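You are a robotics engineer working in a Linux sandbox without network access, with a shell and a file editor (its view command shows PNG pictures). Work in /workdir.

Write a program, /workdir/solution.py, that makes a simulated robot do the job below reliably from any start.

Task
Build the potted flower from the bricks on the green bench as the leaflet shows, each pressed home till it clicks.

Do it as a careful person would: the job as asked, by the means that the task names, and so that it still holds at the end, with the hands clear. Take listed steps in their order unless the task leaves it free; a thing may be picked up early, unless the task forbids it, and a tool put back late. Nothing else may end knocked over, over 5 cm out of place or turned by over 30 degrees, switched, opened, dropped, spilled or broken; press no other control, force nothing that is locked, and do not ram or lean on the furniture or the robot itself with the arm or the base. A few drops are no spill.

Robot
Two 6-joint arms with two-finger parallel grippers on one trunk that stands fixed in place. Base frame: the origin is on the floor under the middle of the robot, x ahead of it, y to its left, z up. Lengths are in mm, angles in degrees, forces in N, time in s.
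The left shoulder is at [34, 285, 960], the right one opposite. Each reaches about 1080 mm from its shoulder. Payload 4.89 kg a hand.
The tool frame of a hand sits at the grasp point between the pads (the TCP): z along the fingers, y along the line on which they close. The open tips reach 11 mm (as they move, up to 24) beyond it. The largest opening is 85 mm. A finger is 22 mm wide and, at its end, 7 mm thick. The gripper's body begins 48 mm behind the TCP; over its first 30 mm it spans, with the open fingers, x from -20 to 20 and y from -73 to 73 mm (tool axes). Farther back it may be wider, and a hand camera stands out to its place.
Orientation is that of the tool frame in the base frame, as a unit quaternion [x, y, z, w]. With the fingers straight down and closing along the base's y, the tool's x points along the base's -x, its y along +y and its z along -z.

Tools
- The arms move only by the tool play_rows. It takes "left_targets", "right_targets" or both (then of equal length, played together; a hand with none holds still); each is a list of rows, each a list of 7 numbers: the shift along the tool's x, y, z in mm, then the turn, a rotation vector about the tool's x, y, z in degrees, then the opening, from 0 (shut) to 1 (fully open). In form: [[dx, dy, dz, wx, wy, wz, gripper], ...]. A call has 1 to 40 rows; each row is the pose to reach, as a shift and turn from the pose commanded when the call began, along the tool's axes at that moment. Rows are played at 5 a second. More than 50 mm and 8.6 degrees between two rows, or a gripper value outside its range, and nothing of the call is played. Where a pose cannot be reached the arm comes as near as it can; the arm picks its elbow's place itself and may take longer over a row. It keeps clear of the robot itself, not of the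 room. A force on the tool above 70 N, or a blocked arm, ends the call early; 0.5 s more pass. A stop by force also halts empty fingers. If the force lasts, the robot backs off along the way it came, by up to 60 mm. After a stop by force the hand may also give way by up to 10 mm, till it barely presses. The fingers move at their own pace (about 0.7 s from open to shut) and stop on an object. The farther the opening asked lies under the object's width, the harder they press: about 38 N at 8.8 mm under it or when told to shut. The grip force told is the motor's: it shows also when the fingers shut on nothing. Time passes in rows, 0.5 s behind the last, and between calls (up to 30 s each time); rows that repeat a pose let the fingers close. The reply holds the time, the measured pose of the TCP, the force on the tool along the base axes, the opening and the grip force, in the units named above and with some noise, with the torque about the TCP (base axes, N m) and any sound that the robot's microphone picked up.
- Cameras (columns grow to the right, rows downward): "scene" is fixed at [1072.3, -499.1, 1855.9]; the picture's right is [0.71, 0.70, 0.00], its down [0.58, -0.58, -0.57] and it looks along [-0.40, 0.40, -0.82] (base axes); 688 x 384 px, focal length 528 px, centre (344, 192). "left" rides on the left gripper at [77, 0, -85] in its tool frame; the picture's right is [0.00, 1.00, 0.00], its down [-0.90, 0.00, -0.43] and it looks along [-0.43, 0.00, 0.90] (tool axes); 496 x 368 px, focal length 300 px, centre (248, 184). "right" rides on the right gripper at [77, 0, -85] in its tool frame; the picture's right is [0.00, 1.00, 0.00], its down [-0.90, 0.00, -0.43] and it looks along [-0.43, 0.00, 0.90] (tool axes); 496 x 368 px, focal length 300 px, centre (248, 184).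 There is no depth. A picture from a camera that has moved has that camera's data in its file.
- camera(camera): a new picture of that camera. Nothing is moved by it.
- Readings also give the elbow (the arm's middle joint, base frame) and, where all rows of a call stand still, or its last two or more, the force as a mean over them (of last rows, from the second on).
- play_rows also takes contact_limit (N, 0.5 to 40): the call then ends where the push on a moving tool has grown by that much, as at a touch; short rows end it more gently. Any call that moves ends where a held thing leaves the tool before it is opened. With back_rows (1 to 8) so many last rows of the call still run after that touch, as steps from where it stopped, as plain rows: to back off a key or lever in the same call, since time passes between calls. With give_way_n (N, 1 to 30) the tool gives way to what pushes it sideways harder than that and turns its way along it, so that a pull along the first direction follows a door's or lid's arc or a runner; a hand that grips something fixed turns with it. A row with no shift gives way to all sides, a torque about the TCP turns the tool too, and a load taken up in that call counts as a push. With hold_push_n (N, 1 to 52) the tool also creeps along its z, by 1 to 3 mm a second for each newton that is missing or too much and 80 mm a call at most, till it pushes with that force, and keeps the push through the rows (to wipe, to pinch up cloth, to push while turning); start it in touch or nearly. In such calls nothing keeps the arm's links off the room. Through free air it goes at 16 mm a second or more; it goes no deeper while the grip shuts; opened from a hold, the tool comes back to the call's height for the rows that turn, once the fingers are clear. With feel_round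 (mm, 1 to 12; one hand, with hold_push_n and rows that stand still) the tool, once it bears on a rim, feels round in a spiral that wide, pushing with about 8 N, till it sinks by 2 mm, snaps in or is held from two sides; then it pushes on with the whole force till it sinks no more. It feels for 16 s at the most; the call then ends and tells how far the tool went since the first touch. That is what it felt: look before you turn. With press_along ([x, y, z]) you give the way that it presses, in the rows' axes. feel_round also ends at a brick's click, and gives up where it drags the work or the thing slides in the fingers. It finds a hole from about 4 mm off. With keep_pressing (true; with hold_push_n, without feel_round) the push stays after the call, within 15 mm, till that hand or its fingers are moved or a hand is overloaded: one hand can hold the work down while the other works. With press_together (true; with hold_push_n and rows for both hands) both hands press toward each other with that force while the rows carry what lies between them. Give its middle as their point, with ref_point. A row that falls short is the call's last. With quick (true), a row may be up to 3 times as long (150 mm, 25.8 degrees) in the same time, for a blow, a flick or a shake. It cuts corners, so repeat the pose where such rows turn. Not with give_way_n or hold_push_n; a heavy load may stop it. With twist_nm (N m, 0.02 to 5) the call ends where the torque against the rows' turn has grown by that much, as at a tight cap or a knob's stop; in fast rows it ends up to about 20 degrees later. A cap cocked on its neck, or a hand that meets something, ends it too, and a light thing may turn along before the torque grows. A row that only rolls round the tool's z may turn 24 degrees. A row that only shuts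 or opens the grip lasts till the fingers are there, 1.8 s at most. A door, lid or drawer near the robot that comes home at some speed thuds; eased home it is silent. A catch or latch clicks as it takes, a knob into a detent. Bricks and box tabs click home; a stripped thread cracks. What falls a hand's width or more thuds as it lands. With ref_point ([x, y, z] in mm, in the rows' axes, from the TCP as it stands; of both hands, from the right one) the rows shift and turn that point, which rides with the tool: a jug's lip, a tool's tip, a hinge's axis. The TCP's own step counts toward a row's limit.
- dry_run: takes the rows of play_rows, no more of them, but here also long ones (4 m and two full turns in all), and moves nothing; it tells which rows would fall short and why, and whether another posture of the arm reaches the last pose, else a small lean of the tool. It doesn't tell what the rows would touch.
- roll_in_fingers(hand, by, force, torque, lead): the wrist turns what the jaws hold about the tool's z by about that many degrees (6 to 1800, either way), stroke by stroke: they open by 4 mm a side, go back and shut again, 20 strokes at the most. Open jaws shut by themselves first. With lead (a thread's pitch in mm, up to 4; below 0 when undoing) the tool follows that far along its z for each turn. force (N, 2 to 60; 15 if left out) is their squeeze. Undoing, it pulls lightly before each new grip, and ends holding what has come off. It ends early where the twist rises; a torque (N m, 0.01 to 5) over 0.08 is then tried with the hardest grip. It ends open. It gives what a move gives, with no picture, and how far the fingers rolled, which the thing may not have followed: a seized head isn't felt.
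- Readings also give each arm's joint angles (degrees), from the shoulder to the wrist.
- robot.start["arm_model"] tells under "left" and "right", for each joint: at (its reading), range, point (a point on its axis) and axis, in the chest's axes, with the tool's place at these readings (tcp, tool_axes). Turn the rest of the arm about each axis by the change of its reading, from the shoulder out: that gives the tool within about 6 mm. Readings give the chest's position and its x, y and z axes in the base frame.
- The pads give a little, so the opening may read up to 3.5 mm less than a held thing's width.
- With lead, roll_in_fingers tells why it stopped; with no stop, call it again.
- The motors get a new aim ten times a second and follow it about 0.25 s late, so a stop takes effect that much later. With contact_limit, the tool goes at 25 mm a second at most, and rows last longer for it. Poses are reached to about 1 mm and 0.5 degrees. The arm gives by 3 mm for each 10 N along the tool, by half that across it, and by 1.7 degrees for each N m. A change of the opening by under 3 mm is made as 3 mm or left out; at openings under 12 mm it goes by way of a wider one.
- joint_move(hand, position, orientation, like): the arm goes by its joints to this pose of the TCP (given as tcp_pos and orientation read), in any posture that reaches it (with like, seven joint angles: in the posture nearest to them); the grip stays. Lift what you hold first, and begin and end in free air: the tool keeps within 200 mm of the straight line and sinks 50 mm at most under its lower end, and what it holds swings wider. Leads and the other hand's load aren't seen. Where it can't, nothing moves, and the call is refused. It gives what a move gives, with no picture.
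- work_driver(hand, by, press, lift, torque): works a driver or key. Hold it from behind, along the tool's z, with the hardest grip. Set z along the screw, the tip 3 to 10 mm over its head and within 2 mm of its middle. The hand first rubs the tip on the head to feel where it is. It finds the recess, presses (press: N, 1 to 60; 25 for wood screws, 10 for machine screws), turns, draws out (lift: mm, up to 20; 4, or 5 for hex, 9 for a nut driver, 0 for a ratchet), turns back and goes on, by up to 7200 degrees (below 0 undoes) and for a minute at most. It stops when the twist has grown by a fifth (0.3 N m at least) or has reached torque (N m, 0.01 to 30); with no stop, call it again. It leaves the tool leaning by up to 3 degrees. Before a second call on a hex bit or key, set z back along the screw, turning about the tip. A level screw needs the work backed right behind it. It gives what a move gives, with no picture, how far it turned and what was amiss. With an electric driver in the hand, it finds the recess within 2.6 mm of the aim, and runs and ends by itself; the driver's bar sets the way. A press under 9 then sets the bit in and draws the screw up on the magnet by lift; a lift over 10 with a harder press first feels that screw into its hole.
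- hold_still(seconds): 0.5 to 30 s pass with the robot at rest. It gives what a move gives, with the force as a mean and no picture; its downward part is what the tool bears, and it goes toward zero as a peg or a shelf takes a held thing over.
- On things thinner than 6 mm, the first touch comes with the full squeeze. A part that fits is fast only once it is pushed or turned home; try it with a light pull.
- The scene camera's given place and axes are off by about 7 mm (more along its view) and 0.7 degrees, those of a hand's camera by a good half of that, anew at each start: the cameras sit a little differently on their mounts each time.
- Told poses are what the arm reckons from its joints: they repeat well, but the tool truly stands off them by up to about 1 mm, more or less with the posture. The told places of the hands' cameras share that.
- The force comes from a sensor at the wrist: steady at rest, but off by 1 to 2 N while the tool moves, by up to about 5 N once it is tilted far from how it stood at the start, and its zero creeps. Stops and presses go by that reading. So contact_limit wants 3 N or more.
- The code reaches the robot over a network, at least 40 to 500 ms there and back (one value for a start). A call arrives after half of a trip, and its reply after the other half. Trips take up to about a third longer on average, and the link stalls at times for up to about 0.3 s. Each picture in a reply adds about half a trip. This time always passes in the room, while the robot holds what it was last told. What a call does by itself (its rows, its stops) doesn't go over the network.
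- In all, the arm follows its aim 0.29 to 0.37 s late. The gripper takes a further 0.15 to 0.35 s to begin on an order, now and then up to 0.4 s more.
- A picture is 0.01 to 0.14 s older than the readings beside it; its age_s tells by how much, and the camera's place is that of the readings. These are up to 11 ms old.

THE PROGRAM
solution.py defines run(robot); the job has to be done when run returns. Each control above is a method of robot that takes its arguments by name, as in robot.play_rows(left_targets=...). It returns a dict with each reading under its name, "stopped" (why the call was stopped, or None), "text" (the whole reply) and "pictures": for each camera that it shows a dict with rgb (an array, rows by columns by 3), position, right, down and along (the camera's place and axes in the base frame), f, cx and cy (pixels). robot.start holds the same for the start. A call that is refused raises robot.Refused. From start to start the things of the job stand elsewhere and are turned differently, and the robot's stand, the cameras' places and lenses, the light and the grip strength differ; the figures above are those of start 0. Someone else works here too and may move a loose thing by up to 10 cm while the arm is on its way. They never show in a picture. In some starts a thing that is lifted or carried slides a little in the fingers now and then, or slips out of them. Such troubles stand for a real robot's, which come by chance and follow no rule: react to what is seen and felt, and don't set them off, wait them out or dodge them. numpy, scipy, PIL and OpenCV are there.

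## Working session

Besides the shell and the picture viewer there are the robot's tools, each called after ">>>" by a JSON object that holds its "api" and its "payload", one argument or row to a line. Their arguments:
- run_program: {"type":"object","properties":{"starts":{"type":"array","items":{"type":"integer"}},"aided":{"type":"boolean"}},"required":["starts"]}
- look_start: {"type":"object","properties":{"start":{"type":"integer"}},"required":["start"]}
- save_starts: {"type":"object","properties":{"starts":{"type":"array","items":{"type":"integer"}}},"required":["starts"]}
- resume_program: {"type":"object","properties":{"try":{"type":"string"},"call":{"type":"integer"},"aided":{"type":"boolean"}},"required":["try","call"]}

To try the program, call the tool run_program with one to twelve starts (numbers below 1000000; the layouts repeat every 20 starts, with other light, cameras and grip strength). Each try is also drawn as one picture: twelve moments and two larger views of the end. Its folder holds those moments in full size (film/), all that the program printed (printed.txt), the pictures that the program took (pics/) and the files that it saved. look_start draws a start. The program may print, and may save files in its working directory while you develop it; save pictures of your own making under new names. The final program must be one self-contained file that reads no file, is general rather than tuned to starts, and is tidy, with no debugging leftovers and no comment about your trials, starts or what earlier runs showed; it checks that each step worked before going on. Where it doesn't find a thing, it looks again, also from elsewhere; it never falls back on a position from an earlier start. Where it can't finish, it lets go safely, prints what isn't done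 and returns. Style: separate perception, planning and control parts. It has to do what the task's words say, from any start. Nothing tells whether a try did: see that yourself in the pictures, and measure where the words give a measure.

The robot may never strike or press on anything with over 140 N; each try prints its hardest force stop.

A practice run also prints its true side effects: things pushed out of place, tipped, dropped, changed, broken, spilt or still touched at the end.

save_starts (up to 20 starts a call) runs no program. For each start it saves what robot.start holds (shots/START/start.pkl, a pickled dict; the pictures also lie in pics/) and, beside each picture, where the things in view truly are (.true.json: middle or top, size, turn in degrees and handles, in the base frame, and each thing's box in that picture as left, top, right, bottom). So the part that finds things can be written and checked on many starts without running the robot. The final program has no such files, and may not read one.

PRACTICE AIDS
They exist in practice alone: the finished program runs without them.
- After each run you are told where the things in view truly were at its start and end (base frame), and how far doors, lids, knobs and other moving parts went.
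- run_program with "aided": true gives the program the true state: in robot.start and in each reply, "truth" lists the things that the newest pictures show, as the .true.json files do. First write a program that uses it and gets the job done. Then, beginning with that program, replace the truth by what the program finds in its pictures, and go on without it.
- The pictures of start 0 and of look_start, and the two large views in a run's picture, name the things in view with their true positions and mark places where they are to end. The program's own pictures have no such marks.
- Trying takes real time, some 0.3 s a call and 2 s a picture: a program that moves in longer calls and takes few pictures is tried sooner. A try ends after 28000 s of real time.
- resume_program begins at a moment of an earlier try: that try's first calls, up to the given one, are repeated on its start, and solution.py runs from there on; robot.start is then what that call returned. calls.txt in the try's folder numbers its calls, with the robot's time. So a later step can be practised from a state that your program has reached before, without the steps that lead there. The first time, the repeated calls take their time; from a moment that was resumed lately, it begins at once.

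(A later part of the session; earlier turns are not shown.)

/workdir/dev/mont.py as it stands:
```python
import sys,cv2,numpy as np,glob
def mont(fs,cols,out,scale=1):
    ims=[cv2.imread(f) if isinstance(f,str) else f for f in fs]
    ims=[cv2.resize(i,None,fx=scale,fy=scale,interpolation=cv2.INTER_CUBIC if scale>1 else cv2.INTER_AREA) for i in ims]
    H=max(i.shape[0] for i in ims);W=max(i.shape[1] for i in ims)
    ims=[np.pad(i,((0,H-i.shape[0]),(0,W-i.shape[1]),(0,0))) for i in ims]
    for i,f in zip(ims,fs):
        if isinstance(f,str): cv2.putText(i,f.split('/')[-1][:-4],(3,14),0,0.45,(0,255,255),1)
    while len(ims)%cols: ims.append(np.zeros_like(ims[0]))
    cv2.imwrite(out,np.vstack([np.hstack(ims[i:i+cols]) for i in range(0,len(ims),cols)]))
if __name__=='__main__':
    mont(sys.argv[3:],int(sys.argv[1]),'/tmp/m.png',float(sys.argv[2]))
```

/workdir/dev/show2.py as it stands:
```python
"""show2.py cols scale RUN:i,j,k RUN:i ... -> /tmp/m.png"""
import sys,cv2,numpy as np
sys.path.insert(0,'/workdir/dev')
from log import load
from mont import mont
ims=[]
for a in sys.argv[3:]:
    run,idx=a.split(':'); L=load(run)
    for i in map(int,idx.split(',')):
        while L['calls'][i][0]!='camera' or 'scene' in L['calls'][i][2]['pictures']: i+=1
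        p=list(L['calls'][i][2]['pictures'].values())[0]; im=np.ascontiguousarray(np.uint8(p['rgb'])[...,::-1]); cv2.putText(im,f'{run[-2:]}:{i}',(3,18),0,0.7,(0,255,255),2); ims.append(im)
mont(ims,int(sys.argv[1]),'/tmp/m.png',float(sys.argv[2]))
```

>>> {"api": "run_program", "payload": {
  "starts": [60006,442014,60016,50018,70015,70012,50010,31008,20004,50011,9340,50002]
}}

```text
start 60006: the program ran to its end; ended at 1015 s after 508 calls; force stops 0; side effects: none; picture: runs/032_start60006/film.png
truly, at the start (base frame, mm): blue base plate middle [711.0, -85.0, 745.0], turned -171.0 degrees; orange two-by-four brick middle [909.0, 6.0, 752.0], turned -101.0 degrees; orange two-by-four brick middle [741.0, -216.0, 752.0], turned 170.0 degrees; orange two-by-four brick middle [554.0, -105.0, 752.0], turned -18.0 degrees; orange two-by-four brick middle [401.0, -93.0, 752.0], turned 154.0 degrees; black two-by-four building plate middle [532.0, -188.0, 745.0], turned 151.0 degrees; black two-by-four building plate middle [717.0, 40.0, 745.0], turned 80.0 degrees; green two-by-two brick middle [519.0, -14.0, 752.0], turned -5.0 degrees; green two-by-six building plate middle [668.0, 112.0, 745.0], turned -7.0 degrees; green two-by-two brick middle [923.0, 83.0, 752.0], turned -147.0 degrees; red two-by-four brick middle [1019.0, -176.0, 752.0], turned -95.0 degrees; yellow two-by-two brick middle [501.0, 87.0, 752.0], turned 130.0 degrees; red two-by-two brick middle [589.0, -36.0, 752.0], turned 95.0 degrees; red two-by-two brick middle [791.0, 74.0, 752.0], turned 13.0 degrees; red two-by-four brick middle [637.0, 43.0, 752.0], turned -18.0 degrees; white two-by-two building tile middle [810.0, -80.0, 743.0], turned 87.0 degrees
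truly, at the end (base frame, mm): blue base plate middle [713.0, -83.0, 745.0], turned -172.0 degrees; orange two-by-four brick middle [697.0, -85.0, 777.0], turned -82.0 degrees; orange two-by-four brick middle [716.0, -99.0, 758.0], turned -172.0 degrees; orange two-by-four brick middle [729.0, -81.0, 777.0], turned -82.0 degrees; orange two-by-four brick middle [711.0, -67.0, 758.0], turned -172.0 degrees; black two-by-four building plate middle [716.0, -99.0, 790.0], turned -172.0 degrees; black two-by-four building plate middle [711.0, -67.0, 790.0], turned -172.0 degrees; green two-by-two brick middle [713.0, -83.0, 803.0], turned -82.0 degrees; green two-by-six building plate middle [713.0, -83.0, 816.0], turned 8.0 degrees; green two-by-two brick middle [714.0, -83.0, 829.0], turned -172.0 degrees; red two-by-four brick middle [714.0, -83.0, 886.0], turned -172.0 degrees; yellow two-by-two brick middle [714.0, -83.0, 867.0], turned 98.0 degrees; red two-by-two brick middle [745.0, -78.0, 867.0], turned 98.0 degrees; red two-by-two brick middle [682.0, -88.0, 867.0], turned 8.0 degrees; red two-by-four brick middle [714.0, -83.0, 848.0], turned 8.0 degrees; white two-by-two building tile middle [714.0, -83.0, 897.0], turned 8.0 degrees
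111 The green 2x2 brick has slipped out of the fingers.
162 Trouble: the right arm was stopped in row 6 (right hand): the held thing left the tool.
163 The orange 2x4 brick has slipped out of the fingers.
506 The potted flower is built.
5 notes, 508 calls, 103 pics, cpu 81s, real 993s, rss 220MB

start 442014: the program ran to its end; ended at 742 s after 401 calls; force stops 0; side effects: none; picture: runs/032_start442014/film.png
truly, at the start (base frame, mm): blue base plate middle [566.0, -82.0, 745.0], turned 93.0 degrees; orange two-by-four brick middle [882.0, 76.0, 752.0], turned -176.0 degrees; orange two-by-four brick middle [412.0, -132.0, 752.0], turned 141.0 degrees; orange two-by-four brick middle [735.0, -199.0, 752.0], turned 14.0 degrees; orange two-by-four brick middle [504.0, -206.0, 752.0], turned 158.0 degrees; black two-by-four building plate middle [776.0, -76.0, 745.0], turned -17.0 degrees; black two-by-four building plate middle [316.0, -69.0, 745.0], turned 114.0 degrees; green two-by-two brick middle [341.0, -195.0, 752.0], turned 114.0 degrees; green two-by-six building plate middle [404.0, 14.0, 745.0], turned 4.0 degrees; green two-by-two brick middle [531.0, 49.0, 752.0], turned -64.0 degrees; red two-by-four brick middle [889.0, -103.0, 752.0], turned 103.0 degrees; yellow two-by-two brick middle [595.0, 39.0, 752.0], turned 5.0 degrees; red two-by-two brick middle [331.0, 81.0, 752.0], turned -106.0 degrees; red two-by-two brick middle [688.0, -62.0, 752.0], turned 54.0 degrees; red two-by-four brick middle [700.0, 39.0, 752.0], turned 111.0 degrees; white two-by-two building tile middle [838.0, -190.0, 743.0], turned -104.0 degrees
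truly, at the end (base frame, mm): blue base plate middle [569.0, -79.0, 745.0], turned 92.0 degrees; orange two-by-four brick middle [553.0, -80.0, 777.0], turned -88.0 degrees; orange two-by-four brick middle [568.0, -63.0, 758.0], turned -178.0 degrees; orange two-by-four brick middle [569.0, -95.0, 758.0], turned 2.0 degrees; orange two-by-four brick middle [585.0, -78.0, 777.0], turned 92.0 degrees; black two-by-four building plate middle [568.0, -63.0, 790.0], turned 2.0 degrees; black two-by-four building plate middle [569.0, -95.0, 790.0], turned -178.0 degrees; green two-by-six building plate middle [569.0, -79.0, 816.0], turned 2.0 degrees; green two-by-two brick middle [569.0, -79.0, 829.0], turned -88.0 degrees; red two-by-four brick middle [569.0, -79.0, 886.0], turned 2.0 degrees; yellow two-by-two brick middle [569.0, -79.0, 867.0], turned 2.0 degrees; red two-by-two brick middle [537.0, -80.0, 867.0], turned -178.0 degrees; red two-by-two brick middle [601.0, -78.0, 867.0], turned 2.0 degrees; red two-by-four brick middle [569.0, -79.0, 848.0], turned 2.0 degrees; white two-by-two building tile middle [569.0, -79.0, 897.0], turned -88.0 degrees
400 The potted flower is built.
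1 notes, 401 calls, 60 pics, cpu 56s, real 771s, rss 212MB

start 60016: the program ran to its end; ended at 930 s after 476 calls; force stops 0; side effects: none; picture: runs/032_start60016/film.png
truly, at the start (base frame, mm): blue base plate middle [651.0, -64.0, 745.0], turned -65.0 degrees; orange two-by-four brick middle [619.0, 163.0, 752.0], turned 139.0 degrees; orange two-by-four brick middle [338.0, -46.0, 752.0], turned -154.0 degrees; orange two-by-four brick middle [938.0, -84.0, 752.0], turned -17.0 degrees; orange two-by-four brick middle [462.0, -24.0, 752.0], turned 57.0 degrees; black two-by-four building plate middle [536.0, 116.0, 745.0], turned 115.0 degrees; black two-by-four building plate middle [452.0, -122.0, 745.0], turned -129.0 degrees; green two-by-two brick middle [296.0, -125.0, 752.0], turned 67.0 degrees; green two-by-six building plate middle [323.0, 217.0, 745.0], turned 138.0 degrees; green two-by-two brick middle [613.0, 37.0, 752.0], turned -114.0 degrees; red two-by-four brick middle [815.0, -141.0, 752.0], turned 76.0 degrees; yellow two-by-two brick middle [404.0, 149.0, 752.0], turned -14.0 degrees; red two-by-two brick middle [349.0, 90.0, 752.0], turned -67.0 degrees; red two-by-two brick middle [753.0, -10.0, 752.0], turned 107.0 degrees; red two-by-four brick middle [772.0, 140.0, 752.0], turned 8.0 degrees; white two-by-two building tile middle [849.0, 110.0, 743.0], turned 1.0 degrees
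truly, at the end (base frame, mm): blue base plate middle [650.0, -65.0, 745.0], turned -66.0 degrees; orange two-by-four brick middle [644.0, -51.0, 758.0], turned -156.0 degrees; orange two-by-four brick middle [636.0, -72.0, 777.0], turned -66.0 degrees; orange two-by-four brick middle [665.0, -59.0, 777.0], turned -66.0 degrees; orange two-by-four brick middle [657.0, -80.0, 758.0], turned 24.0 degrees; black two-by-four building plate middle [657.0, -80.0, 790.0], turned -156.0 degrees; green two-by-two brick middle [650.0, -65.0, 803.0], turned 24.0 degrees; green two-by-six building plate middle [650.0, -65.0, 816.0], turned 24.0 degrees; green two-by-two brick middle [650.0, -65.0, 829.0], turned -156.0 degrees; red two-by-four brick middle [651.0, -65.0, 886.0], turned 24.0 degrees; yellow two-by-two brick middle [651.0, -65.0, 867.0], turned -66.0 degrees; red two-by-two brick middle [622.0, -78.0, 867.0], turned -66.0 degrees; red two-by-two brick middle [680.0, -52.0, 867.0], turned 24.0 degrees; red two-by-four brick middle [651.0, -65.0, 848.0], turned 24.0 degrees; white two-by-two building tile middle [651.0, -65.0, 897.0], turned 24.0 degrees
475 The potted flower is built.
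1 notes, 476 calls, 81 pics, cpu 74s, real 1016s, rss 214MB

start 50018: the program ran to its end; ended at 843 s after 398 calls; force stops 0; side effects: none; picture: runs/032_start50018/film.png
truly, at the start (base frame, mm): blue base plate middle [676.0, -33.0, 745.0], turned 77.0 degrees; orange two-by-four brick middle [995.0, -62.0, 752.0], turned 111.0 degrees; orange two-by-four brick middle [387.0, -172.0, 752.0], turned -22.0 degrees; orange two-by-four brick middle [632.0, -158.0, 752.0], turned -9.0 degrees; orange two-by-four brick middle [355.0, 37.0, 752.0], turned -156.0 degrees; black two-by-four building plate middle [903.0, -25.0, 745.0], turned -105.0 degrees; black two-by-four building plate middle [555.0, -5.0, 745.0], turned 30.0 degrees; green two-by-two brick middle [553.0, -191.0, 752.0], turned -132.0 degrees; green two-by-six building plate middle [376.0, -80.0, 745.0], turned -175.0 degrees; green two-by-two brick middle [769.0, -176.0, 752.0], turned 175.0 degrees; red two-by-four brick middle [920.0, -153.0, 752.0], turned 21.0 degrees; yellow two-by-two brick middle [630.0, 114.0, 752.0], turned 57.0 degrees; red two-by-two brick middle [464.0, -100.0, 752.0], turned 17.0 degrees; red two-by-two brick middle [567.0, -98.0, 752.0], turned 11.0 degrees; red two-by-four brick middle [804.0, 35.0, 752.0], turned -135.0 degrees; white two-by-two building tile middle [785.0, -100.0, 743.0], turned -157.0 degrees
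truly, at the end (base frame, mm): blue base plate middle [674.0, -36.0, 745.0], turned 76.0 degrees; orange two-by-four brick middle [678.0, -20.0, 758.0], turned 166.0 degrees; orange two-by-four brick middle [690.0, -39.0, 777.0], turned -104.0 degrees; orange two-by-four brick middle [659.0, -32.0, 777.0], turned 76.0 degrees; orange two-by-four brick middle [671.0, -51.0, 758.0], turned 166.0 degrees; black two-by-four building plate middle [671.0, -51.0, 790.0], turned -14.0 degrees; black two-by-four building plate middle [678.0, -20.0, 790.0], turned -14.0 degrees; green two-by-two brick middle [675.0, -36.0, 803.0], turned -104.0 degrees; green two-by-six building plate middle [675.0, -35.0, 816.0], turned 166.0 degrees; green two-by-two brick middle [675.0, -35.0, 828.0], turned 166.0 degrees; red two-by-four brick middle [675.0, -35.0, 848.0], turned -14.0 degrees; yellow two-by-two brick middle [675.0, -36.0, 867.0], turned 76.0 degrees; red two-by-two brick middle [644.0, -28.0, 867.0], turned -14.0 degrees; red two-by-two brick middle [706.0, -43.0, 867.0], turned -14.0 degrees; red two-by-four brick middle [675.0, -36.0, 886.0], turned -14.0 degrees; white two-by-two building tile middle [675.0, -36.0, 897.0], turned 166.0 degrees
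396 The potted flower is built.
1 notes, 398 calls, 64 pics, cpu 59s, real 874s, rss 211MB

start 70015: the program ran to its end; ended at 943 s after 491 calls; force stops 0; side effects: none; picture: runs/032_start70015/film.png
truly, at the start (base frame, mm): blue base plate middle [604.0, -36.0, 745.0], turned 163.0 degrees; orange two-by-four brick middle [719.0, -208.0, 752.0], turned 10.0 degrees; orange two-by-four brick middle [434.0, -77.0, 752.0], turned 142.0 degrees; orange two-by-four brick middle [620.0, -189.0, 752.0], turned 133.0 degrees; orange two-by-four brick middle [328.0, -125.0, 752.0], turned 162.0 degrees; black two-by-four building plate middle [746.0, -48.0, 745.0], turned -22.0 degrees; black two-by-four building plate middle [537.0, -186.0, 745.0], turned 7.0 degrees; green two-by-two brick middle [460.0, 10.0, 752.0], turned -138.0 degrees; green two-by-six building plate middle [318.0, -3.0, 745.0], turned 71.0 degrees; green two-by-two brick middle [887.0, -164.0, 752.0], turned -142.0 degrees; red two-by-four brick middle [968.0, -129.0, 752.0], turned -45.0 degrees; yellow two-by-two brick middle [385.0, 27.0, 752.0], turned -178.0 degrees; red two-by-two brick middle [532.0, 73.0, 752.0], turned -146.0 degrees; red two-by-two brick middle [793.0, 105.0, 752.0], turned 130.0 degrees; red two-by-four brick middle [890.0, -14.0, 752.0], turned 100.0 degrees; white two-by-two building tile middle [758.0, -146.0, 743.0], turned -174.0 degrees
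truly, at the end (base frame, mm): blue base plate middle [603.0, -36.0, 745.0], turned 163.0 degrees; orange two-by-four brick middle [618.0, -40.0, 758.0], turned 73.0 degrees; orange two-by-four brick middle [588.0, -31.0, 758.0], turned 73.0 degrees; orange two-by-four brick middle [608.0, -20.0, 777.0], turned 163.0 degrees; orange two-by-four brick middle [598.0, -51.0, 777.0], turned 163.0 degrees; black two-by-four building plate middle [618.0, -40.0, 790.0], turned -107.0 degrees; green two-by-two brick middle [603.0, -36.0, 803.0], turned -107.0 degrees; green two-by-six building plate middle [603.0, -36.0, 816.0], turned 73.0 degrees; green two-by-two brick middle [603.0, -36.0, 829.0], turned -107.0 degrees; red two-by-four brick middle [603.0, -35.0, 848.0], turned 73.0 degrees; yellow two-by-two brick middle [603.0, -35.0, 867.0], turned 163.0 degrees; red two-by-two brick middle [612.0, -5.0, 867.0], turned -106.0 degrees; red two-by-two brick middle [594.0, -66.0, 867.0], turned 163.0 degrees; red two-by-four brick middle [603.0, -35.0, 886.0], turned 73.0 degrees; white two-by-two building tile middle [603.0, -35.0, 897.0], turned -107.0 degrees
137 Trouble: the fingers did not close on the orange 2x4 brick.
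490 The potted flower is built.
2 notes, 491 calls, 71 pics, cpu 62s, real 936s, rss 213MB

start 70012: the program ran to its end; ended at 1065 s after 473 calls; force stops 0; side effects: none; picture: runs/032_start70012/film.png
truly, at the start (base frame, mm): blue base plate middle [500.0, 46.0, 745.0], turned -53.0 degrees; orange two-by-four brick middle [536.0, -98.0, 752.0], turned -160.0 degrees; orange two-by-four brick middle [348.0, 83.0, 752.0], turned -21.0 degrees; orange two-by-four brick middle [889.0, 171.0, 752.0], turned -100.0 degrees; orange two-by-four brick middle [319.0, 2.0, 752.0], turned -178.0 degrees; black two-by-four building plate middle [866.0, 62.0, 745.0], turned -57.0 degrees; black two-by-four building plate middle [574.0, 167.0, 745.0], turned 78.0 degrees; green two-by-two brick middle [394.0, -37.0, 752.0], turned -9.0 degrees; green two-by-six building plate middle [614.0, -69.0, 745.0], turned -95.0 degrees; green two-by-two brick middle [842.0, -156.0, 752.0], turned 75.0 degrees; red two-by-four brick middle [661.0, 64.0, 752.0], turned 36.0 degrees; yellow two-by-two brick middle [427.0, -127.0, 752.0], turned 34.0 degrees; red two-by-two brick middle [536.0, -155.0, 752.0], turned -178.0 degrees; red two-by-two brick middle [712.0, 155.0, 752.0], turned -85.0 degrees; red two-by-four brick middle [717.0, -122.0, 752.0], turned -154.0 degrees; white two-by-two building tile middle [799.0, 112.0, 743.0], turned 60.0 degrees
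truly, at the end (base frame, mm): blue base plate middle [501.0, 44.0, 745.0], turned -52.0 degrees; orange two-by-four brick middle [511.0, 31.0, 758.0], turned -142.0 degrees; orange two-by-four brick middle [514.0, 54.0, 777.0], turned -52.0 degrees; orange two-by-four brick middle [489.0, 34.0, 777.0], turned -52.0 degrees; black two-by-four building plate middle [511.0, 31.0, 790.0], turned 38.0 degrees; black two-by-four building plate middle [491.0, 57.0, 790.0], turned 38.0 degrees; green two-by-two brick middle [501.0, 44.0, 803.0], turned -52.0 degrees; green two-by-six building plate middle [501.0, 44.0, 816.0], turned -142.0 degrees; green two-by-two brick middle [501.0, 44.0, 829.0], turned 127.0 degrees; red two-by-four brick middle [502.0, 44.0, 886.0], turned 38.0 degrees; yellow two-by-two brick middle [502.0, 44.0, 867.0], turned 38.0 degrees; red two-by-two brick middle [476.0, 25.0, 867.0], turned -142.0 degrees; red two-by-two brick middle [527.0, 64.0, 867.0], turned -52.0 degrees; red two-by-four brick middle [501.0, 44.0, 848.0], turned -142.0 degrees; white two-by-two building tile middle [502.0, 44.0, 897.0], turned 38.0 degrees
120 Trouble: the orange 2x4 brick is not as it was.
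472 The potted flower is built.
2 notes, 473 calls, 88 pics, cpu 73s, real 1010s, rss 220MB

start 50010: the program ran to its end; ended at 978 s after 453 calls; force stops 0; side effects: none; picture: runs/032_start50010/film.png
truly, at the start (base frame, mm): blue base plate middle [612.0, 130.0, 745.0], turned -1.0 degrees; orange two-by-four brick middle [856.0, -91.0, 752.0], turned -110.0 degrees; orange two-by-four brick middle [450.0, -69.0, 752.0], turned 90.0 degrees; orange two-by-four brick middle [913.0, 170.0, 752.0], turned -178.0 degrees; orange two-by-four brick middle [441.0, 143.0, 752.0], turned -78.0 degrees; black two-by-four building plate middle [734.0, -109.0, 745.0], turned -180.0 degrees; black two-by-four building plate middle [510.0, 54.0, 745.0], turned -102.0 degrees; green two-by-two brick middle [736.0, -42.0, 752.0], turned -152.0 degrees; green two-by-six building plate middle [597.0, -59.0, 745.0], turned 128.0 degrees; green two-by-two brick middle [1006.0, 4.0, 752.0], turned 148.0 degrees; red two-by-four brick middle [712.0, 60.0, 752.0], turned 137.0 degrees; yellow two-by-two brick middle [504.0, 142.0, 752.0], turned -18.0 degrees; red two-by-two brick middle [512.0, -37.0, 752.0], turned -112.0 degrees; red two-by-two brick middle [671.0, -7.0, 752.0], turned 88.0 degrees; red two-by-four brick middle [1001.0, -129.0, 752.0], turned -22.0 degrees; white two-by-two building tile middle [842.0, 148.0, 743.0], turned -178.0 degrees
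truly, at the end (base frame, mm): blue base plate middle [611.0, 127.0, 745.0], turned -1.0 degrees; orange two-by-four brick middle [612.0, 143.0, 777.0], turned -1.0 degrees; orange two-by-four brick middle [627.0, 127.0, 758.0], turned -91.0 degrees; orange two-by-four brick middle [611.0, 111.0, 777.0], turned 179.0 degrees; black two-by-four building plate middle [627.0, 127.0, 790.0], turned -91.0 degrees; green two-by-two brick middle [611.0, 127.0, 803.0], turned 179.0 degrees; green two-by-six building plate middle [612.0, 127.0, 816.0], turned -91.0 degrees; green two-by-two brick middle [612.0, 127.0, 829.0], turned 179.0 degrees; red two-by-four brick middle [612.0, 128.0, 886.0], turned 89.0 degrees; yellow two-by-two brick middle [612.0, 128.0, 867.0], turned -1.0 degrees; red two-by-two brick middle [611.0, 96.0, 867.0], turned -91.0 degrees; red two-by-two brick middle [612.0, 160.0, 867.0], turned 179.0 degrees; red two-by-four brick middle [612.0, 127.0, 848.0], turned 89.0 degrees; white two-by-two building tile middle [612.0, 128.0, 897.0], turned -91.0 degrees
451 The potted flower is built.
1 notes, 453 calls, 76 pics, cpu 68s, real 942s, rss 216MB

start 31008: the program ran to its end; ended at 1154 s after 553 calls; force stops 0; side effects: none; picture: runs/032_start31008/film.png
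truly, at the start (base frame, mm): blue base plate middle [516.0, -150.0, 745.0], turned -100.0 degrees; orange two-by-four brick middle [578.0, -38.0, 752.0], turned 175.0 degrees; orange two-by-four brick middle [270.0, 95.0, 752.0], turned -143.0 degrees; orange two-by-four brick middle [733.0, -22.0, 752.0], turned 135.0 degrees; orange two-by-four brick middle [253.0, -162.0, 752.0], turned 129.0 degrees; black two-by-four building plate middle [630.0, -126.0, 745.0], turned -3.0 degrees; black two-by-four building plate middle [289.0, -45.0, 745.0], turned 5.0 degrees; green two-by-two brick middle [454.0, 54.0, 752.0], turned 179.0 degrees; green two-by-six building plate middle [344.0, 60.0, 745.0], turned -94.0 degrees; green two-by-two brick middle [333.0, -114.0, 752.0], turned 42.0 degrees; red two-by-four brick middle [768.0, -119.0, 752.0], turned -141.0 degrees; yellow two-by-two brick middle [409.0, -54.0, 752.0], turned 172.0 degrees; red two-by-two brick middle [547.0, 66.0, 752.0], turned 24.0 degrees; red two-by-two brick middle [848.0, 22.0, 752.0], turned -100.0 degrees; red two-by-four brick middle [933.0, -30.0, 752.0], turned -150.0 degrees; white two-by-two building tile middle [648.0, -70.0, 743.0], turned 10.0 degrees
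truly, at the end (base frame, mm): blue base plate middle [519.0, -156.0, 745.0], turned -102.0 degrees; orange two-by-four brick middle [503.0, -153.0, 777.0], turned -102.0 degrees; orange two-by-four brick middle [516.0, -172.0, 758.0], turned 168.0 degrees; orange two-by-four brick middle [522.0, -141.0, 758.0], turned 168.0 degrees; orange two-by-four brick middle [535.0, -159.0, 777.0], turned 78.0 degrees; black two-by-four building plate middle [522.0, -141.0, 790.0], turned -12.0 degrees; black two-by-four building plate middle [516.0, -172.0, 790.0], turned -12.0 degrees; green two-by-two brick middle [519.0, -156.0, 829.0], turned 168.0 degrees; green two-by-six building plate middle [519.0, -156.0, 816.0], turned 168.0 degrees; green two-by-two brick middle [519.0, -156.0, 803.0], turned -12.0 degrees; red two-by-four brick middle [520.0, -156.0, 886.0], turned 168.0 degrees; red two-by-two brick middle [488.0, -150.0, 867.0], turned -11.0 degrees; red two-by-two brick middle [551.0, -163.0, 867.0], turned -102.0 degrees; red two-by-four brick middle [519.0, -156.0, 848.0], turned 168.0 degrees; white two-by-two building tile middle [520.0, -156.0, 897.0], turned -12.0 degrees
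364 Trouble: the green 2x2 brick met something above its slot.
552 The potted flower is built.
2 notes, 553 calls, 105 pics, cpu 96s, real 1215s, rss 220MB

start 20004: the program ran to its end; ended at 778 s after 428 calls; force stops 0; side effects: none; picture: runs/032_start20004/film.png
truly, at the start (base frame, mm): blue base plate middle [501.0, 75.0, 745.0], turned 172.0 degrees; orange two-by-four brick middle [534.0, -38.0, 752.0], turned 165.0 degrees; orange two-by-four brick middle [316.0, -181.0, 752.0], turned -178.0 degrees; orange two-by-four brick middle [615.0, -143.0, 752.0], turned -5.0 degrees; orange two-by-four brick middle [333.0, -45.0, 752.0], turned -147.0 degrees; black two-by-four building plate middle [760.0, 84.0, 745.0], turned 151.0 degrees; black two-by-four building plate middle [628.0, 56.0, 745.0], turned 63.0 degrees; green two-by-two brick middle [636.0, -25.0, 752.0], turned 166.0 degrees; green two-by-six building plate middle [376.0, 61.0, 745.0], turned 62.0 degrees; green two-by-two brick middle [435.0, -29.0, 752.0], turned -151.0 degrees; red two-by-four brick middle [742.0, -16.0, 752.0], turned -123.0 degrees; yellow two-by-two brick middle [525.0, -145.0, 752.0], turned 55.0 degrees; red two-by-two brick middle [269.0, -109.0, 752.0], turned 9.0 degrees; red two-by-two brick middle [771.0, 186.0, 752.0], turned -109.0 degrees; red two-by-four brick middle [872.0, -1.0, 752.0], turned -9.0 degrees; white two-by-two building tile middle [880.0, 127.0, 743.0], turned -79.0 degrees
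truly, at the end (base frame, mm): blue base plate middle [502.0, 75.0, 745.0], turned 172.0 degrees; orange two-by-four brick middle [486.0, 77.0, 758.0], turned 82.0 degrees; orange two-by-four brick middle [500.0, 59.0, 777.0], turned -8.0 degrees; black two-by-four building plate middle [518.0, 73.0, 790.0], turned 82.0 degrees; black two-by-four building plate middle [486.0, 77.0, 790.0], turned -98.0 degrees; green two-by-two brick middle [502.0, 75.0, 829.0], turned 172.0 degrees; green two-by-six building plate middle [502.0, 75.0, 816.0], turned 82.0 degrees; green two-by-two brick middle [502.0, 75.0, 803.0], turned -98.0 degrees; red two-by-four brick middle [502.0, 75.0, 848.0], turned -98.0 degrees; yellow two-by-two brick middle [502.0, 75.0, 867.0], turned 82.0 degrees; red two-by-two brick middle [498.0, 44.0, 867.0], turned -98.0 degrees; red two-by-four brick middle [502.0, 75.0, 886.0], turned 82.0 degrees; white two-by-two building tile middle [502.0, 75.0, 897.0], turned -8.0 degrees
201 Trouble: the black 2x4 plate is not as it was.
427 The potted flower is built.
2 notes, 428 calls, 70 pics, cpu 56s, real 864s, rss 213MB

start 50011: the program ran to its end; ended at 812 s after 409 calls; force stops 0; side effects: none; picture: runs/032_start50011/film.png
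truly, at the start (base frame, mm): blue base plate middle [550.0, -438.0, 745.0], turned 37.0 degrees; orange two-by-four brick middle [680.0, -434.0, 752.0], turned 47.0 degrees; orange two-by-four brick middle [390.0, -440.0, 752.0], turned -102.0 degrees; orange two-by-four brick middle [901.0, -613.0, 752.0], turned 152.0 degrees; orange two-by-four brick middle [521.0, -97.0, 752.0], turned 14.0 degrees; black two-by-four building plate middle [766.0, -768.0, 745.0], turned 134.0 degrees; black two-by-four building plate middle [585.0, -297.0, 745.0], turned -56.0 degrees; green two-by-two brick middle [369.0, -349.0, 752.0], turned 136.0 degrees; green two-by-six building plate middle [469.0, -222.0, 745.0], turned -19.0 degrees; green two-by-two brick middle [674.0, -296.0, 752.0], turned -98.0 degrees; red two-by-four brick middle [446.0, -376.0, 752.0], turned 111.0 degrees; yellow two-by-two brick middle [501.0, -309.0, 752.0], turned -46.0 degrees; red two-by-two brick middle [377.0, -240.0, 752.0], turned -27.0 degrees; red two-by-two brick middle [798.0, -447.0, 752.0], turned -138.0 degrees; red two-by-four brick middle [737.0, -559.0, 752.0], turned -17.0 degrees; white two-by-two building tile middle [648.0, -367.0, 743.0], turned -58.0 degrees
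truly, at the end (base frame, mm): blue base plate middle [550.0, -437.0, 745.0], turned 36.0 degrees; orange two-by-four brick middle [563.0, -427.0, 777.0], turned 126.0 degrees; orange two-by-four brick middle [541.0, -424.0, 758.0], turned -144.0 degrees; orange two-by-four brick middle [560.0, -450.0, 758.0], turned -144.0 degrees; orange two-by-four brick middle [538.0, -446.0, 777.0], turned -54.0 degrees; black two-by-four building plate middle [541.0, -424.0, 790.0], turned 36.0 degrees; black two-by-four building plate middle [560.0, -450.0, 790.0], turned -144.0 degrees; green two-by-two brick middle [551.0, -437.0, 829.0], turned 126.0 degrees; green two-by-six building plate middle [551.0, -437.0, 816.0], turned 36.0 degrees; green two-by-two brick middle [551.0, -437.0, 803.0], turned -54.0 degrees; red two-by-four brick middle [551.0, -437.0, 886.0], turned -144.0 degrees; yellow two-by-two brick middle [551.0, -437.0, 867.0], turned -54.0 degrees; red two-by-two brick middle [525.0, -456.0, 867.0], turned -54.0 degrees; red two-by-two brick middle [577.0, -418.0, 867.0], turned -144.0 degrees; red two-by-four brick middle [551.0, -437.0, 848.0], turned 36.0 degrees; white two-by-two building tile middle [551.0, -437.0, 897.0], turned 126.0 degrees
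408 The potted flower is built.
1 notes, 409 calls, 62 pics, cpu 50s, real 857s, rss 214MB

start 9340: the program ran to its end; ended at 1011 s after 453 calls; force stops 0; side effects: none; picture: runs/032_start9340/film.png
truly, at the start (base frame, mm): blue base plate middle [598.0, -29.0, 745.0], turned 171.0 degrees; orange two-by-four brick middle [569.0, 161.0, 752.0], turned -108.0 degrees; orange two-by-four brick middle [248.0, 155.0, 752.0], turned -85.0 degrees; orange two-by-four brick middle [636.0, 95.0, 752.0], turned 97.0 degrees; orange two-by-four brick middle [468.0, -115.0, 752.0], turned 131.0 degrees; black two-by-four building plate middle [650.0, -147.0, 745.0], turned 79.0 degrees; black two-by-four building plate middle [371.0, -128.0, 745.0], turned -107.0 degrees; green two-by-two brick middle [358.0, -36.0, 752.0], turned 169.0 degrees; green two-by-six building plate middle [320.0, 111.0, 745.0], turned 61.0 degrees; green two-by-two brick middle [485.0, 57.0, 752.0], turned -179.0 degrees; red two-by-four brick middle [739.0, -33.0, 752.0], turned -75.0 degrees; yellow two-by-two brick middle [464.0, 0.0, 752.0], turned -8.0 degrees; red two-by-two brick middle [404.0, 107.0, 752.0], turned 178.0 degrees; red two-by-two brick middle [773.0, 81.0, 752.0], turned -105.0 degrees; red two-by-four brick middle [707.0, 124.0, 752.0], turned 77.0 degrees; white two-by-two building tile middle [783.0, -138.0, 743.0], turned -135.0 degrees
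truly, at the end (base frame, mm): blue base plate middle [546.0, -62.0, 745.0], turned 170.0 degrees; orange two-by-four brick middle [531.0, -59.0, 777.0], turned -100.0 degrees; orange two-by-four brick middle [544.0, -78.0, 758.0], turned 170.0 degrees; orange two-by-four brick middle [562.0, -65.0, 777.0], turned 80.0 degrees; orange two-by-four brick middle [549.0, -46.0, 758.0], turned 170.0 degrees; black two-by-four building plate middle [544.0, -78.0, 790.0], turned 170.0 degrees; black two-by-four building plate middle [549.0, -46.0, 790.0], turned -10.0 degrees; green two-by-six building plate middle [547.0, -62.0, 816.0], turned -10.0 degrees; green two-by-two brick middle [547.0, -62.0, 829.0], turned 170.0 degrees; red two-by-four brick middle [547.0, -62.0, 886.0], turned -10.0 degrees; yellow two-by-two brick middle [547.0, -62.0, 867.0], turned -10.0 degrees; red two-by-two brick middle [515.0, -56.0, 867.0], turned 80.0 degrees; red two-by-two brick middle [578.0, -68.0, 867.0], turned 170.0 degrees; red two-by-four brick middle [547.0, -62.0, 848.0], turned -10.0 degrees; white two-by-two building tile middle [547.0, -62.0, 897.0], turned 170.0 degrees
451 The potted flower is built.
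1 notes, 453 calls, 65 pics, cpu 63s, real 1040s, rss 212MB

start 50002: the program ran to its end; ended at 1086 s after 522 calls; force stops 0; side effects: none; picture: runs/032_start50002/film.png
truly, at the start (base frame, mm): blue base plate middle [627.0, 77.0, 745.0], turned -82.0 degrees; orange two-by-four brick middle [953.0, 219.0, 752.0], turned 71.0 degrees; orange two-by-four brick middle [421.0, -34.0, 752.0], turned -176.0 degrees; orange two-by-four brick middle [786.0, 39.0, 752.0], turned -49.0 degrees; orange two-by-four brick middle [779.0, -55.0, 752.0], turned -38.0 degrees; black two-by-four building plate middle [779.0, 217.0, 745.0], turned 73.0 degrees; black two-by-four building plate middle [588.0, 205.0, 745.0], turned -114.0 degrees; green two-by-two brick middle [519.0, 242.0, 752.0], turned -75.0 degrees; green two-by-six building plate middle [537.0, -12.0, 745.0], turned -93.0 degrees; green two-by-two brick middle [974.0, 134.0, 752.0], turned 12.0 degrees; red two-by-four brick middle [888.0, 68.0, 752.0], turned 166.0 degrees; yellow two-by-two brick middle [742.0, 129.0, 752.0], turned 111.0 degrees; red two-by-two brick middle [440.0, 112.0, 752.0], turned -73.0 degrees; red two-by-two brick middle [702.0, 212.0, 752.0], turned -30.0 degrees; red two-by-four brick middle [1050.0, -38.0, 752.0], turned -159.0 degrees; white two-by-two building tile middle [908.0, 128.0, 743.0], turned -86.0 degrees
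truly, at the end (base frame, mm): blue base plate middle [628.0, 74.0, 745.0], turned -84.0 degrees; orange two-by-four brick middle [629.0, 58.0, 758.0], turned 6.0 degrees; orange two-by-four brick middle [612.0, 73.0, 777.0], turned -84.0 degrees; orange two-by-four brick middle [626.0, 90.0, 758.0], turned 6.0 degrees; orange two-by-four brick middle [644.0, 76.0, 777.0], turned -84.0 degrees; black two-by-four building plate middle [629.0, 58.0, 790.0], turned -174.0 degrees; green two-by-two brick middle [628.0, 74.0, 829.0], turned -84.0 degrees; green two-by-six building plate middle [628.0, 74.0, 816.0], turned -174.0 degrees; green two-by-two brick middle [628.0, 74.0, 803.0], turned 6.0 degrees; red two-by-four brick middle [628.0, 74.0, 848.0], turned -175.0 degrees; yellow two-by-two brick middle [628.0, 74.0, 867.0], turned 96.0 degrees; red two-by-two brick middle [660.0, 77.0, 867.0], turned -175.0 degrees; red two-by-two brick middle [597.0, 71.0, 867.0], turned -85.0 degrees; red two-by-four brick middle [629.0, 74.0, 886.0], turned -175.0 degrees; white two-by-two building tile middle [629.0, 74.0, 897.0], turned 5.0 degrees
131 Trouble: the fingers did not reach the bench beside the black 2x4 plate.
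272 Trouble: the black 2x4 plate has slid in the fingers.
520 The potted flower is built.
3 notes, 522 calls, 94 pics, cpu 81s, real 1068s, rss 212MB
```

```bash
cd /workdir; grep -h "low grip" runs/032_*/log.txt | awk '{print $4"/"$5}' | tr '\n' ' '; echo; python3 dev/log.py 032_start50002 124 134 | cut -c1-150; echo; python3 dev/log.py 032_start31008 352 372 | cut -c1-150; echo;  python3 dev/log.py 032_start70015 128 140 | cut -c1-150; python3 dev/audit.py 032 | sed 's/lat.*tilt//'
```

```text
0.4/43.6 0.6/50.4 0.2/76.5 0.5/76.5 0.2/44.4 0.7/44.4 0.1/71.3 0.3/76.3 -0.1/43.6 0.2/43.6 0.2/76.5 0.2/75.6 0.0/44.4 0.0/44.4 0.0/44.0 -0.1/43.7 -0.2/44.4 10.2/44.8 -0.1/75.5 -0.0/70.7 -0.1/75.8 0.2/43.7 -0.0/43.7 0.2/44.5 0.2/44.0 0.2/43.5 0.1/84.0 0.1/73.3 0.2/76.0 0.1/43.5 0.1/43.5 0.1/67.3 0.7/75.9 0.0/43.6 0.3/43.6 0.2/76.0 0.3/76.0 0.3/73.6 0.2/75.6 0.3/43.6 0.0/44.4 0.0/44.1 0.2/43.5 0.2/76.3 0.1/76.3 0.3/76.8 0.4/44.4 -0.1/44.4 0.1/44.0 0.2/44.8 0.2/76.8 0.1/76.0 0.1/43.5 0.1/43.5 0.1/76.4 0.1/44.1 0.3/44.5 0.1/76.4 0.5/76.8 0.3/44.5 0.2/44.5 0.2/76.4 0.2/75.9 0.2/43.7 0.0/43.7 0.2/76.0 0.2/76.4 0.1/43.7 0.2/44.5 
124 camera left
125 t312 play l n31 g44  p[ 343.4  650.1 1275.7] (40, 2) F[ 0.2 -0.7  0.2] w43.7  
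126 t314 play l n7 g44  p[ 317.6  727.7 1320. ] (70, 0) F[ 0.4 -0.2 -0.4] w43.7  
127 t322 play r n36 g44  p[586.8 205.8 818.6] (66, 0) F[-0.9 -0.3  0.7] w44.8  
128 camera right
129 t325 play r n5 g44  p[587.4 205.5 787.8] (66, 0) F[-0.5 -0.3  0.6] w44.8  
130 t327 play r n12 g44 {'contact_limit': 5.0} p[587.3 204.7 771.6] (66, 0) F[-0.5  0.3  0.9] w44.8  stopped in row 9 (right hand): the force on the t
131 t329 hold r n1 g0 {'seconds': 1.0} p[587.2 204.7 771.7] (66, 0) F[-0.5  0.   0.5] w44.8  
132 t331 play r n5 g44  p[587.2 204.9 801.4] (66, 0) F[-0.8  0.2 -0.6] w44.8  
133 t333 play r n9 g85  p[ 526.4  270.1 1019.6] (86, 0) F[-0.5 -0.4 -0.7] w84.7  

352 t770 play r n6 g44  p[ 516.3 -154.3  889.4] (-11, 0) F[-1.   0.5 -0.6] w43.9  
353 camera right
354 t776 play r n17 g44  p[454.3  54.2 824. ] (90, 0) F[-0.9 -0.3  0.8] w43.6  
355 camera right
356 t778 play r n5 g44  p[453.8  54.9 794.3] (-270, 0) F[0.1 0.5 0.7] w43.6  
357 t781 play r n10 g44 {'contact_limit': 5.0} p[453.7  54.9 770.1] (90, 0) F[-1.3  0.1 -0.1] w43.6  
358 t783 play r n3 g0  p[453.7  54.9 770.1] (90, 0) F[-1.3  0.6 -0.5] w31.7  
359 t785 play r n5 g0  p[453.5  54.8 800.3] (90, 0) F[-1.3  0.8 -0.6] w31.7  
360 t788 play r n9 g0  p[ 518.3 -155.   876.5] (79, 0) F[-1.1  0.6 -0.4] w31.7  
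361 camera right
362 t790 play r n3 g0  p[ 517.  -155.3  876.2] (79, 0) F[-0.6  0.8 -0.6] w31.7  
363 t793 play r n9 g0 {'contact_limit': 5.0} p[ 517.6 -155.3  855.3] (79, 0) F[-0.3  0.7  0.7] w31.7  stopped in row 9 (right hand): the force on the 
364 t795 hold r n1 g0 {'seconds': 1.0} p[ 517.6 -155.3  855.3] (79, 0) F[-0.4  0.8  0.3] w31.7  
365 camera right
366 camera right
367 t799 play r n3 g0  p[ 517.7 -155.2  861.9] (79, 0) F[-0.8  0.4 -0.6] w31.7  
368 camera right
369 t801 play r n3 g0  p[ 517.6 -155.3  874.8] (79, 0) F[-0.5  0.2 -0.5] w31.7  
370 camera right
371 t803 play r n5 g0  p[ 518.1 -154.9  905.3] (78, 0) F[-0.4  0.6 -0.3] w31.7  

128 t276 play r n3 g44  p[599.  -51.5 793.9] (-17, 0) F[0.6 0.3 0.4] w43.7  
129 t278 play r n6 g44  p[598.4 -50.9 850.3] (-17, 0) F[0.6 0.2 0.1] w43.7  
130 camera right
131 t282 play r n12 g76  p[ 621.1 -187.8  819. ] (43, 0) F[0.6 0.3 0.4] w76.7  
132 camera right
133 t284 play r n5 g76  p[ 621.  -188.2  788.6] (43, 0) F[0.8 0.3 0.7] w76.7  
134 t287 play r n10 g76 {'contact_limit': 5.0} p[ 621.1 -188.4  765.3] (43, 0) F[0.5 0.1 0.4] w76.7  
135 t290 play r n3 g0  p[ 621.2 -188.4  765.3] (43, 0) F[0.7 0.1 0.5] w0.0  
136 t292 play r n3 g76  p[ 621.2 -188.4  765.3] (43, 0) F[0.9 0.3 0.4] w75.9  
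137 t294 hold r n1 g0 {'seconds': 1.0} p[ 621.2 -188.4  765.3] (43, 0) F[0.7 0.2 0.3] w75.9  
138 t295 play r n5 g76  p[ 621.3 -188.4  795.4] (43, 0) F[ 0.5  0.1 -0.2] w75.9  
139 t299 play r n15 g85  p[ 599.8  194.9 1018.9] (79, 0) F[ 0.2 -0.1  0.1] w85.1  
032_start20004   [] noclick 0 tips 0 slid 0 moves 3  
032_start31008   [] noclick 2 tips 6 slid 2 moves 3  
032_start442014   [] noclick 0 tips 0 slid 0 moves 1  
032_start50002   [] noclick 3 tips 0 slid 0 moves 8  
032_start50010   [] noclick 0 tips 1 slid 1 moves 4  
032_start50011   [] noclick 2 tips 0 slid 0 moves 0  
032_start50018   [] noclick 0 tips 0 slid 0 moves 2  
032_start60006   [] noclick 2 tips 1 slid 0 moves 5  
032_start60016   [] noclick 4 tips 0 slid 0 moves 3  
032_start70012   [] noclick 0 tips 0 slid 0 moves 4  
032_start70015   [] noclick 0 tips 9 slid 3 moves 2  
032_start9340   [] noclick 2 tips 8 slid 3 moves 1  
```

```bash
cd /workdir; python3 dev/show2.py 4 0.9 032_start50002:128,134 032_start31008:353,361,365,370 032_start70015:132,140; python3 dev/log.py 032_start9340 40 453 | grep "hold_push_n': 8}" | cut -c1-70 | head -8; awk '$1>=330 && $1<=420' runs/032_start31008/log.txt
```

```text
59 t164 play r n6 g0 {'hold_push_n': 8} p[545.4 -76.5 779.5] (-9, 0) F
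81 t210 play r n6 g0 {'hold_push_n': 8} p[550.1 -44.5 774.6] (81, 0) F
102 t254 play r n6 g0 {'hold_push_n': 8} p[531.9 -58.3 798.7] (81, 0) 
126 t305 play r n6 g0 {'hold_push_n': 8} p[563.8 -63.7 793.6] (-9, 0) 
137 t329 play r n6 g0 {'hold_push_n': 8} p[563.2 -63.3 813.2] (-9, 0) 
145 t346 play r n6 g0 {'hold_push_n': 8} p[561.1 -79.  813.2] (-9, 0) 
153 t364 play r n6 g0 {'hold_push_n': 8} p[565.3 -47.2 813.1] (-9, 0) 
177 t415 play r n6 g0 {'hold_push_n': 8} p[544.5 -75.  806.9] (81, 0) 
330    confirm True [0.93 1.   1.   0.93] 0.9
330 Step 5: the green 2x2 brick is pressed home.
335    low grip -0.1 43.6
347    touch [ 0.2 -0.4  3.4]
347    first 3.4
351    end 0.3 [0.3]
354    confirm True [0.94 1.   1.   0.94] 0.5
354 Step 6: the green 2x6 plate is pressed home.
364 Trouble: the green 2x2 brick met something above its slot.
369    stick [0.74 0.71 0.32]
371    stick [0.72 0.76 0.24]
391    touch [ 0.  -0.9  4.7]
394    touch [0.5 0.  4.9]
397    touch [ 0.3 -0.2  4.6]
397    first 4.6
401    end 0.4 [0.6]
404    confirm True [0.86 1.   1.   0.94] 0.6
404 Step 7: the green 2x2 brick is pressed home.
418    touch [0.4 0.1 3. ]
418    first 3.0
```

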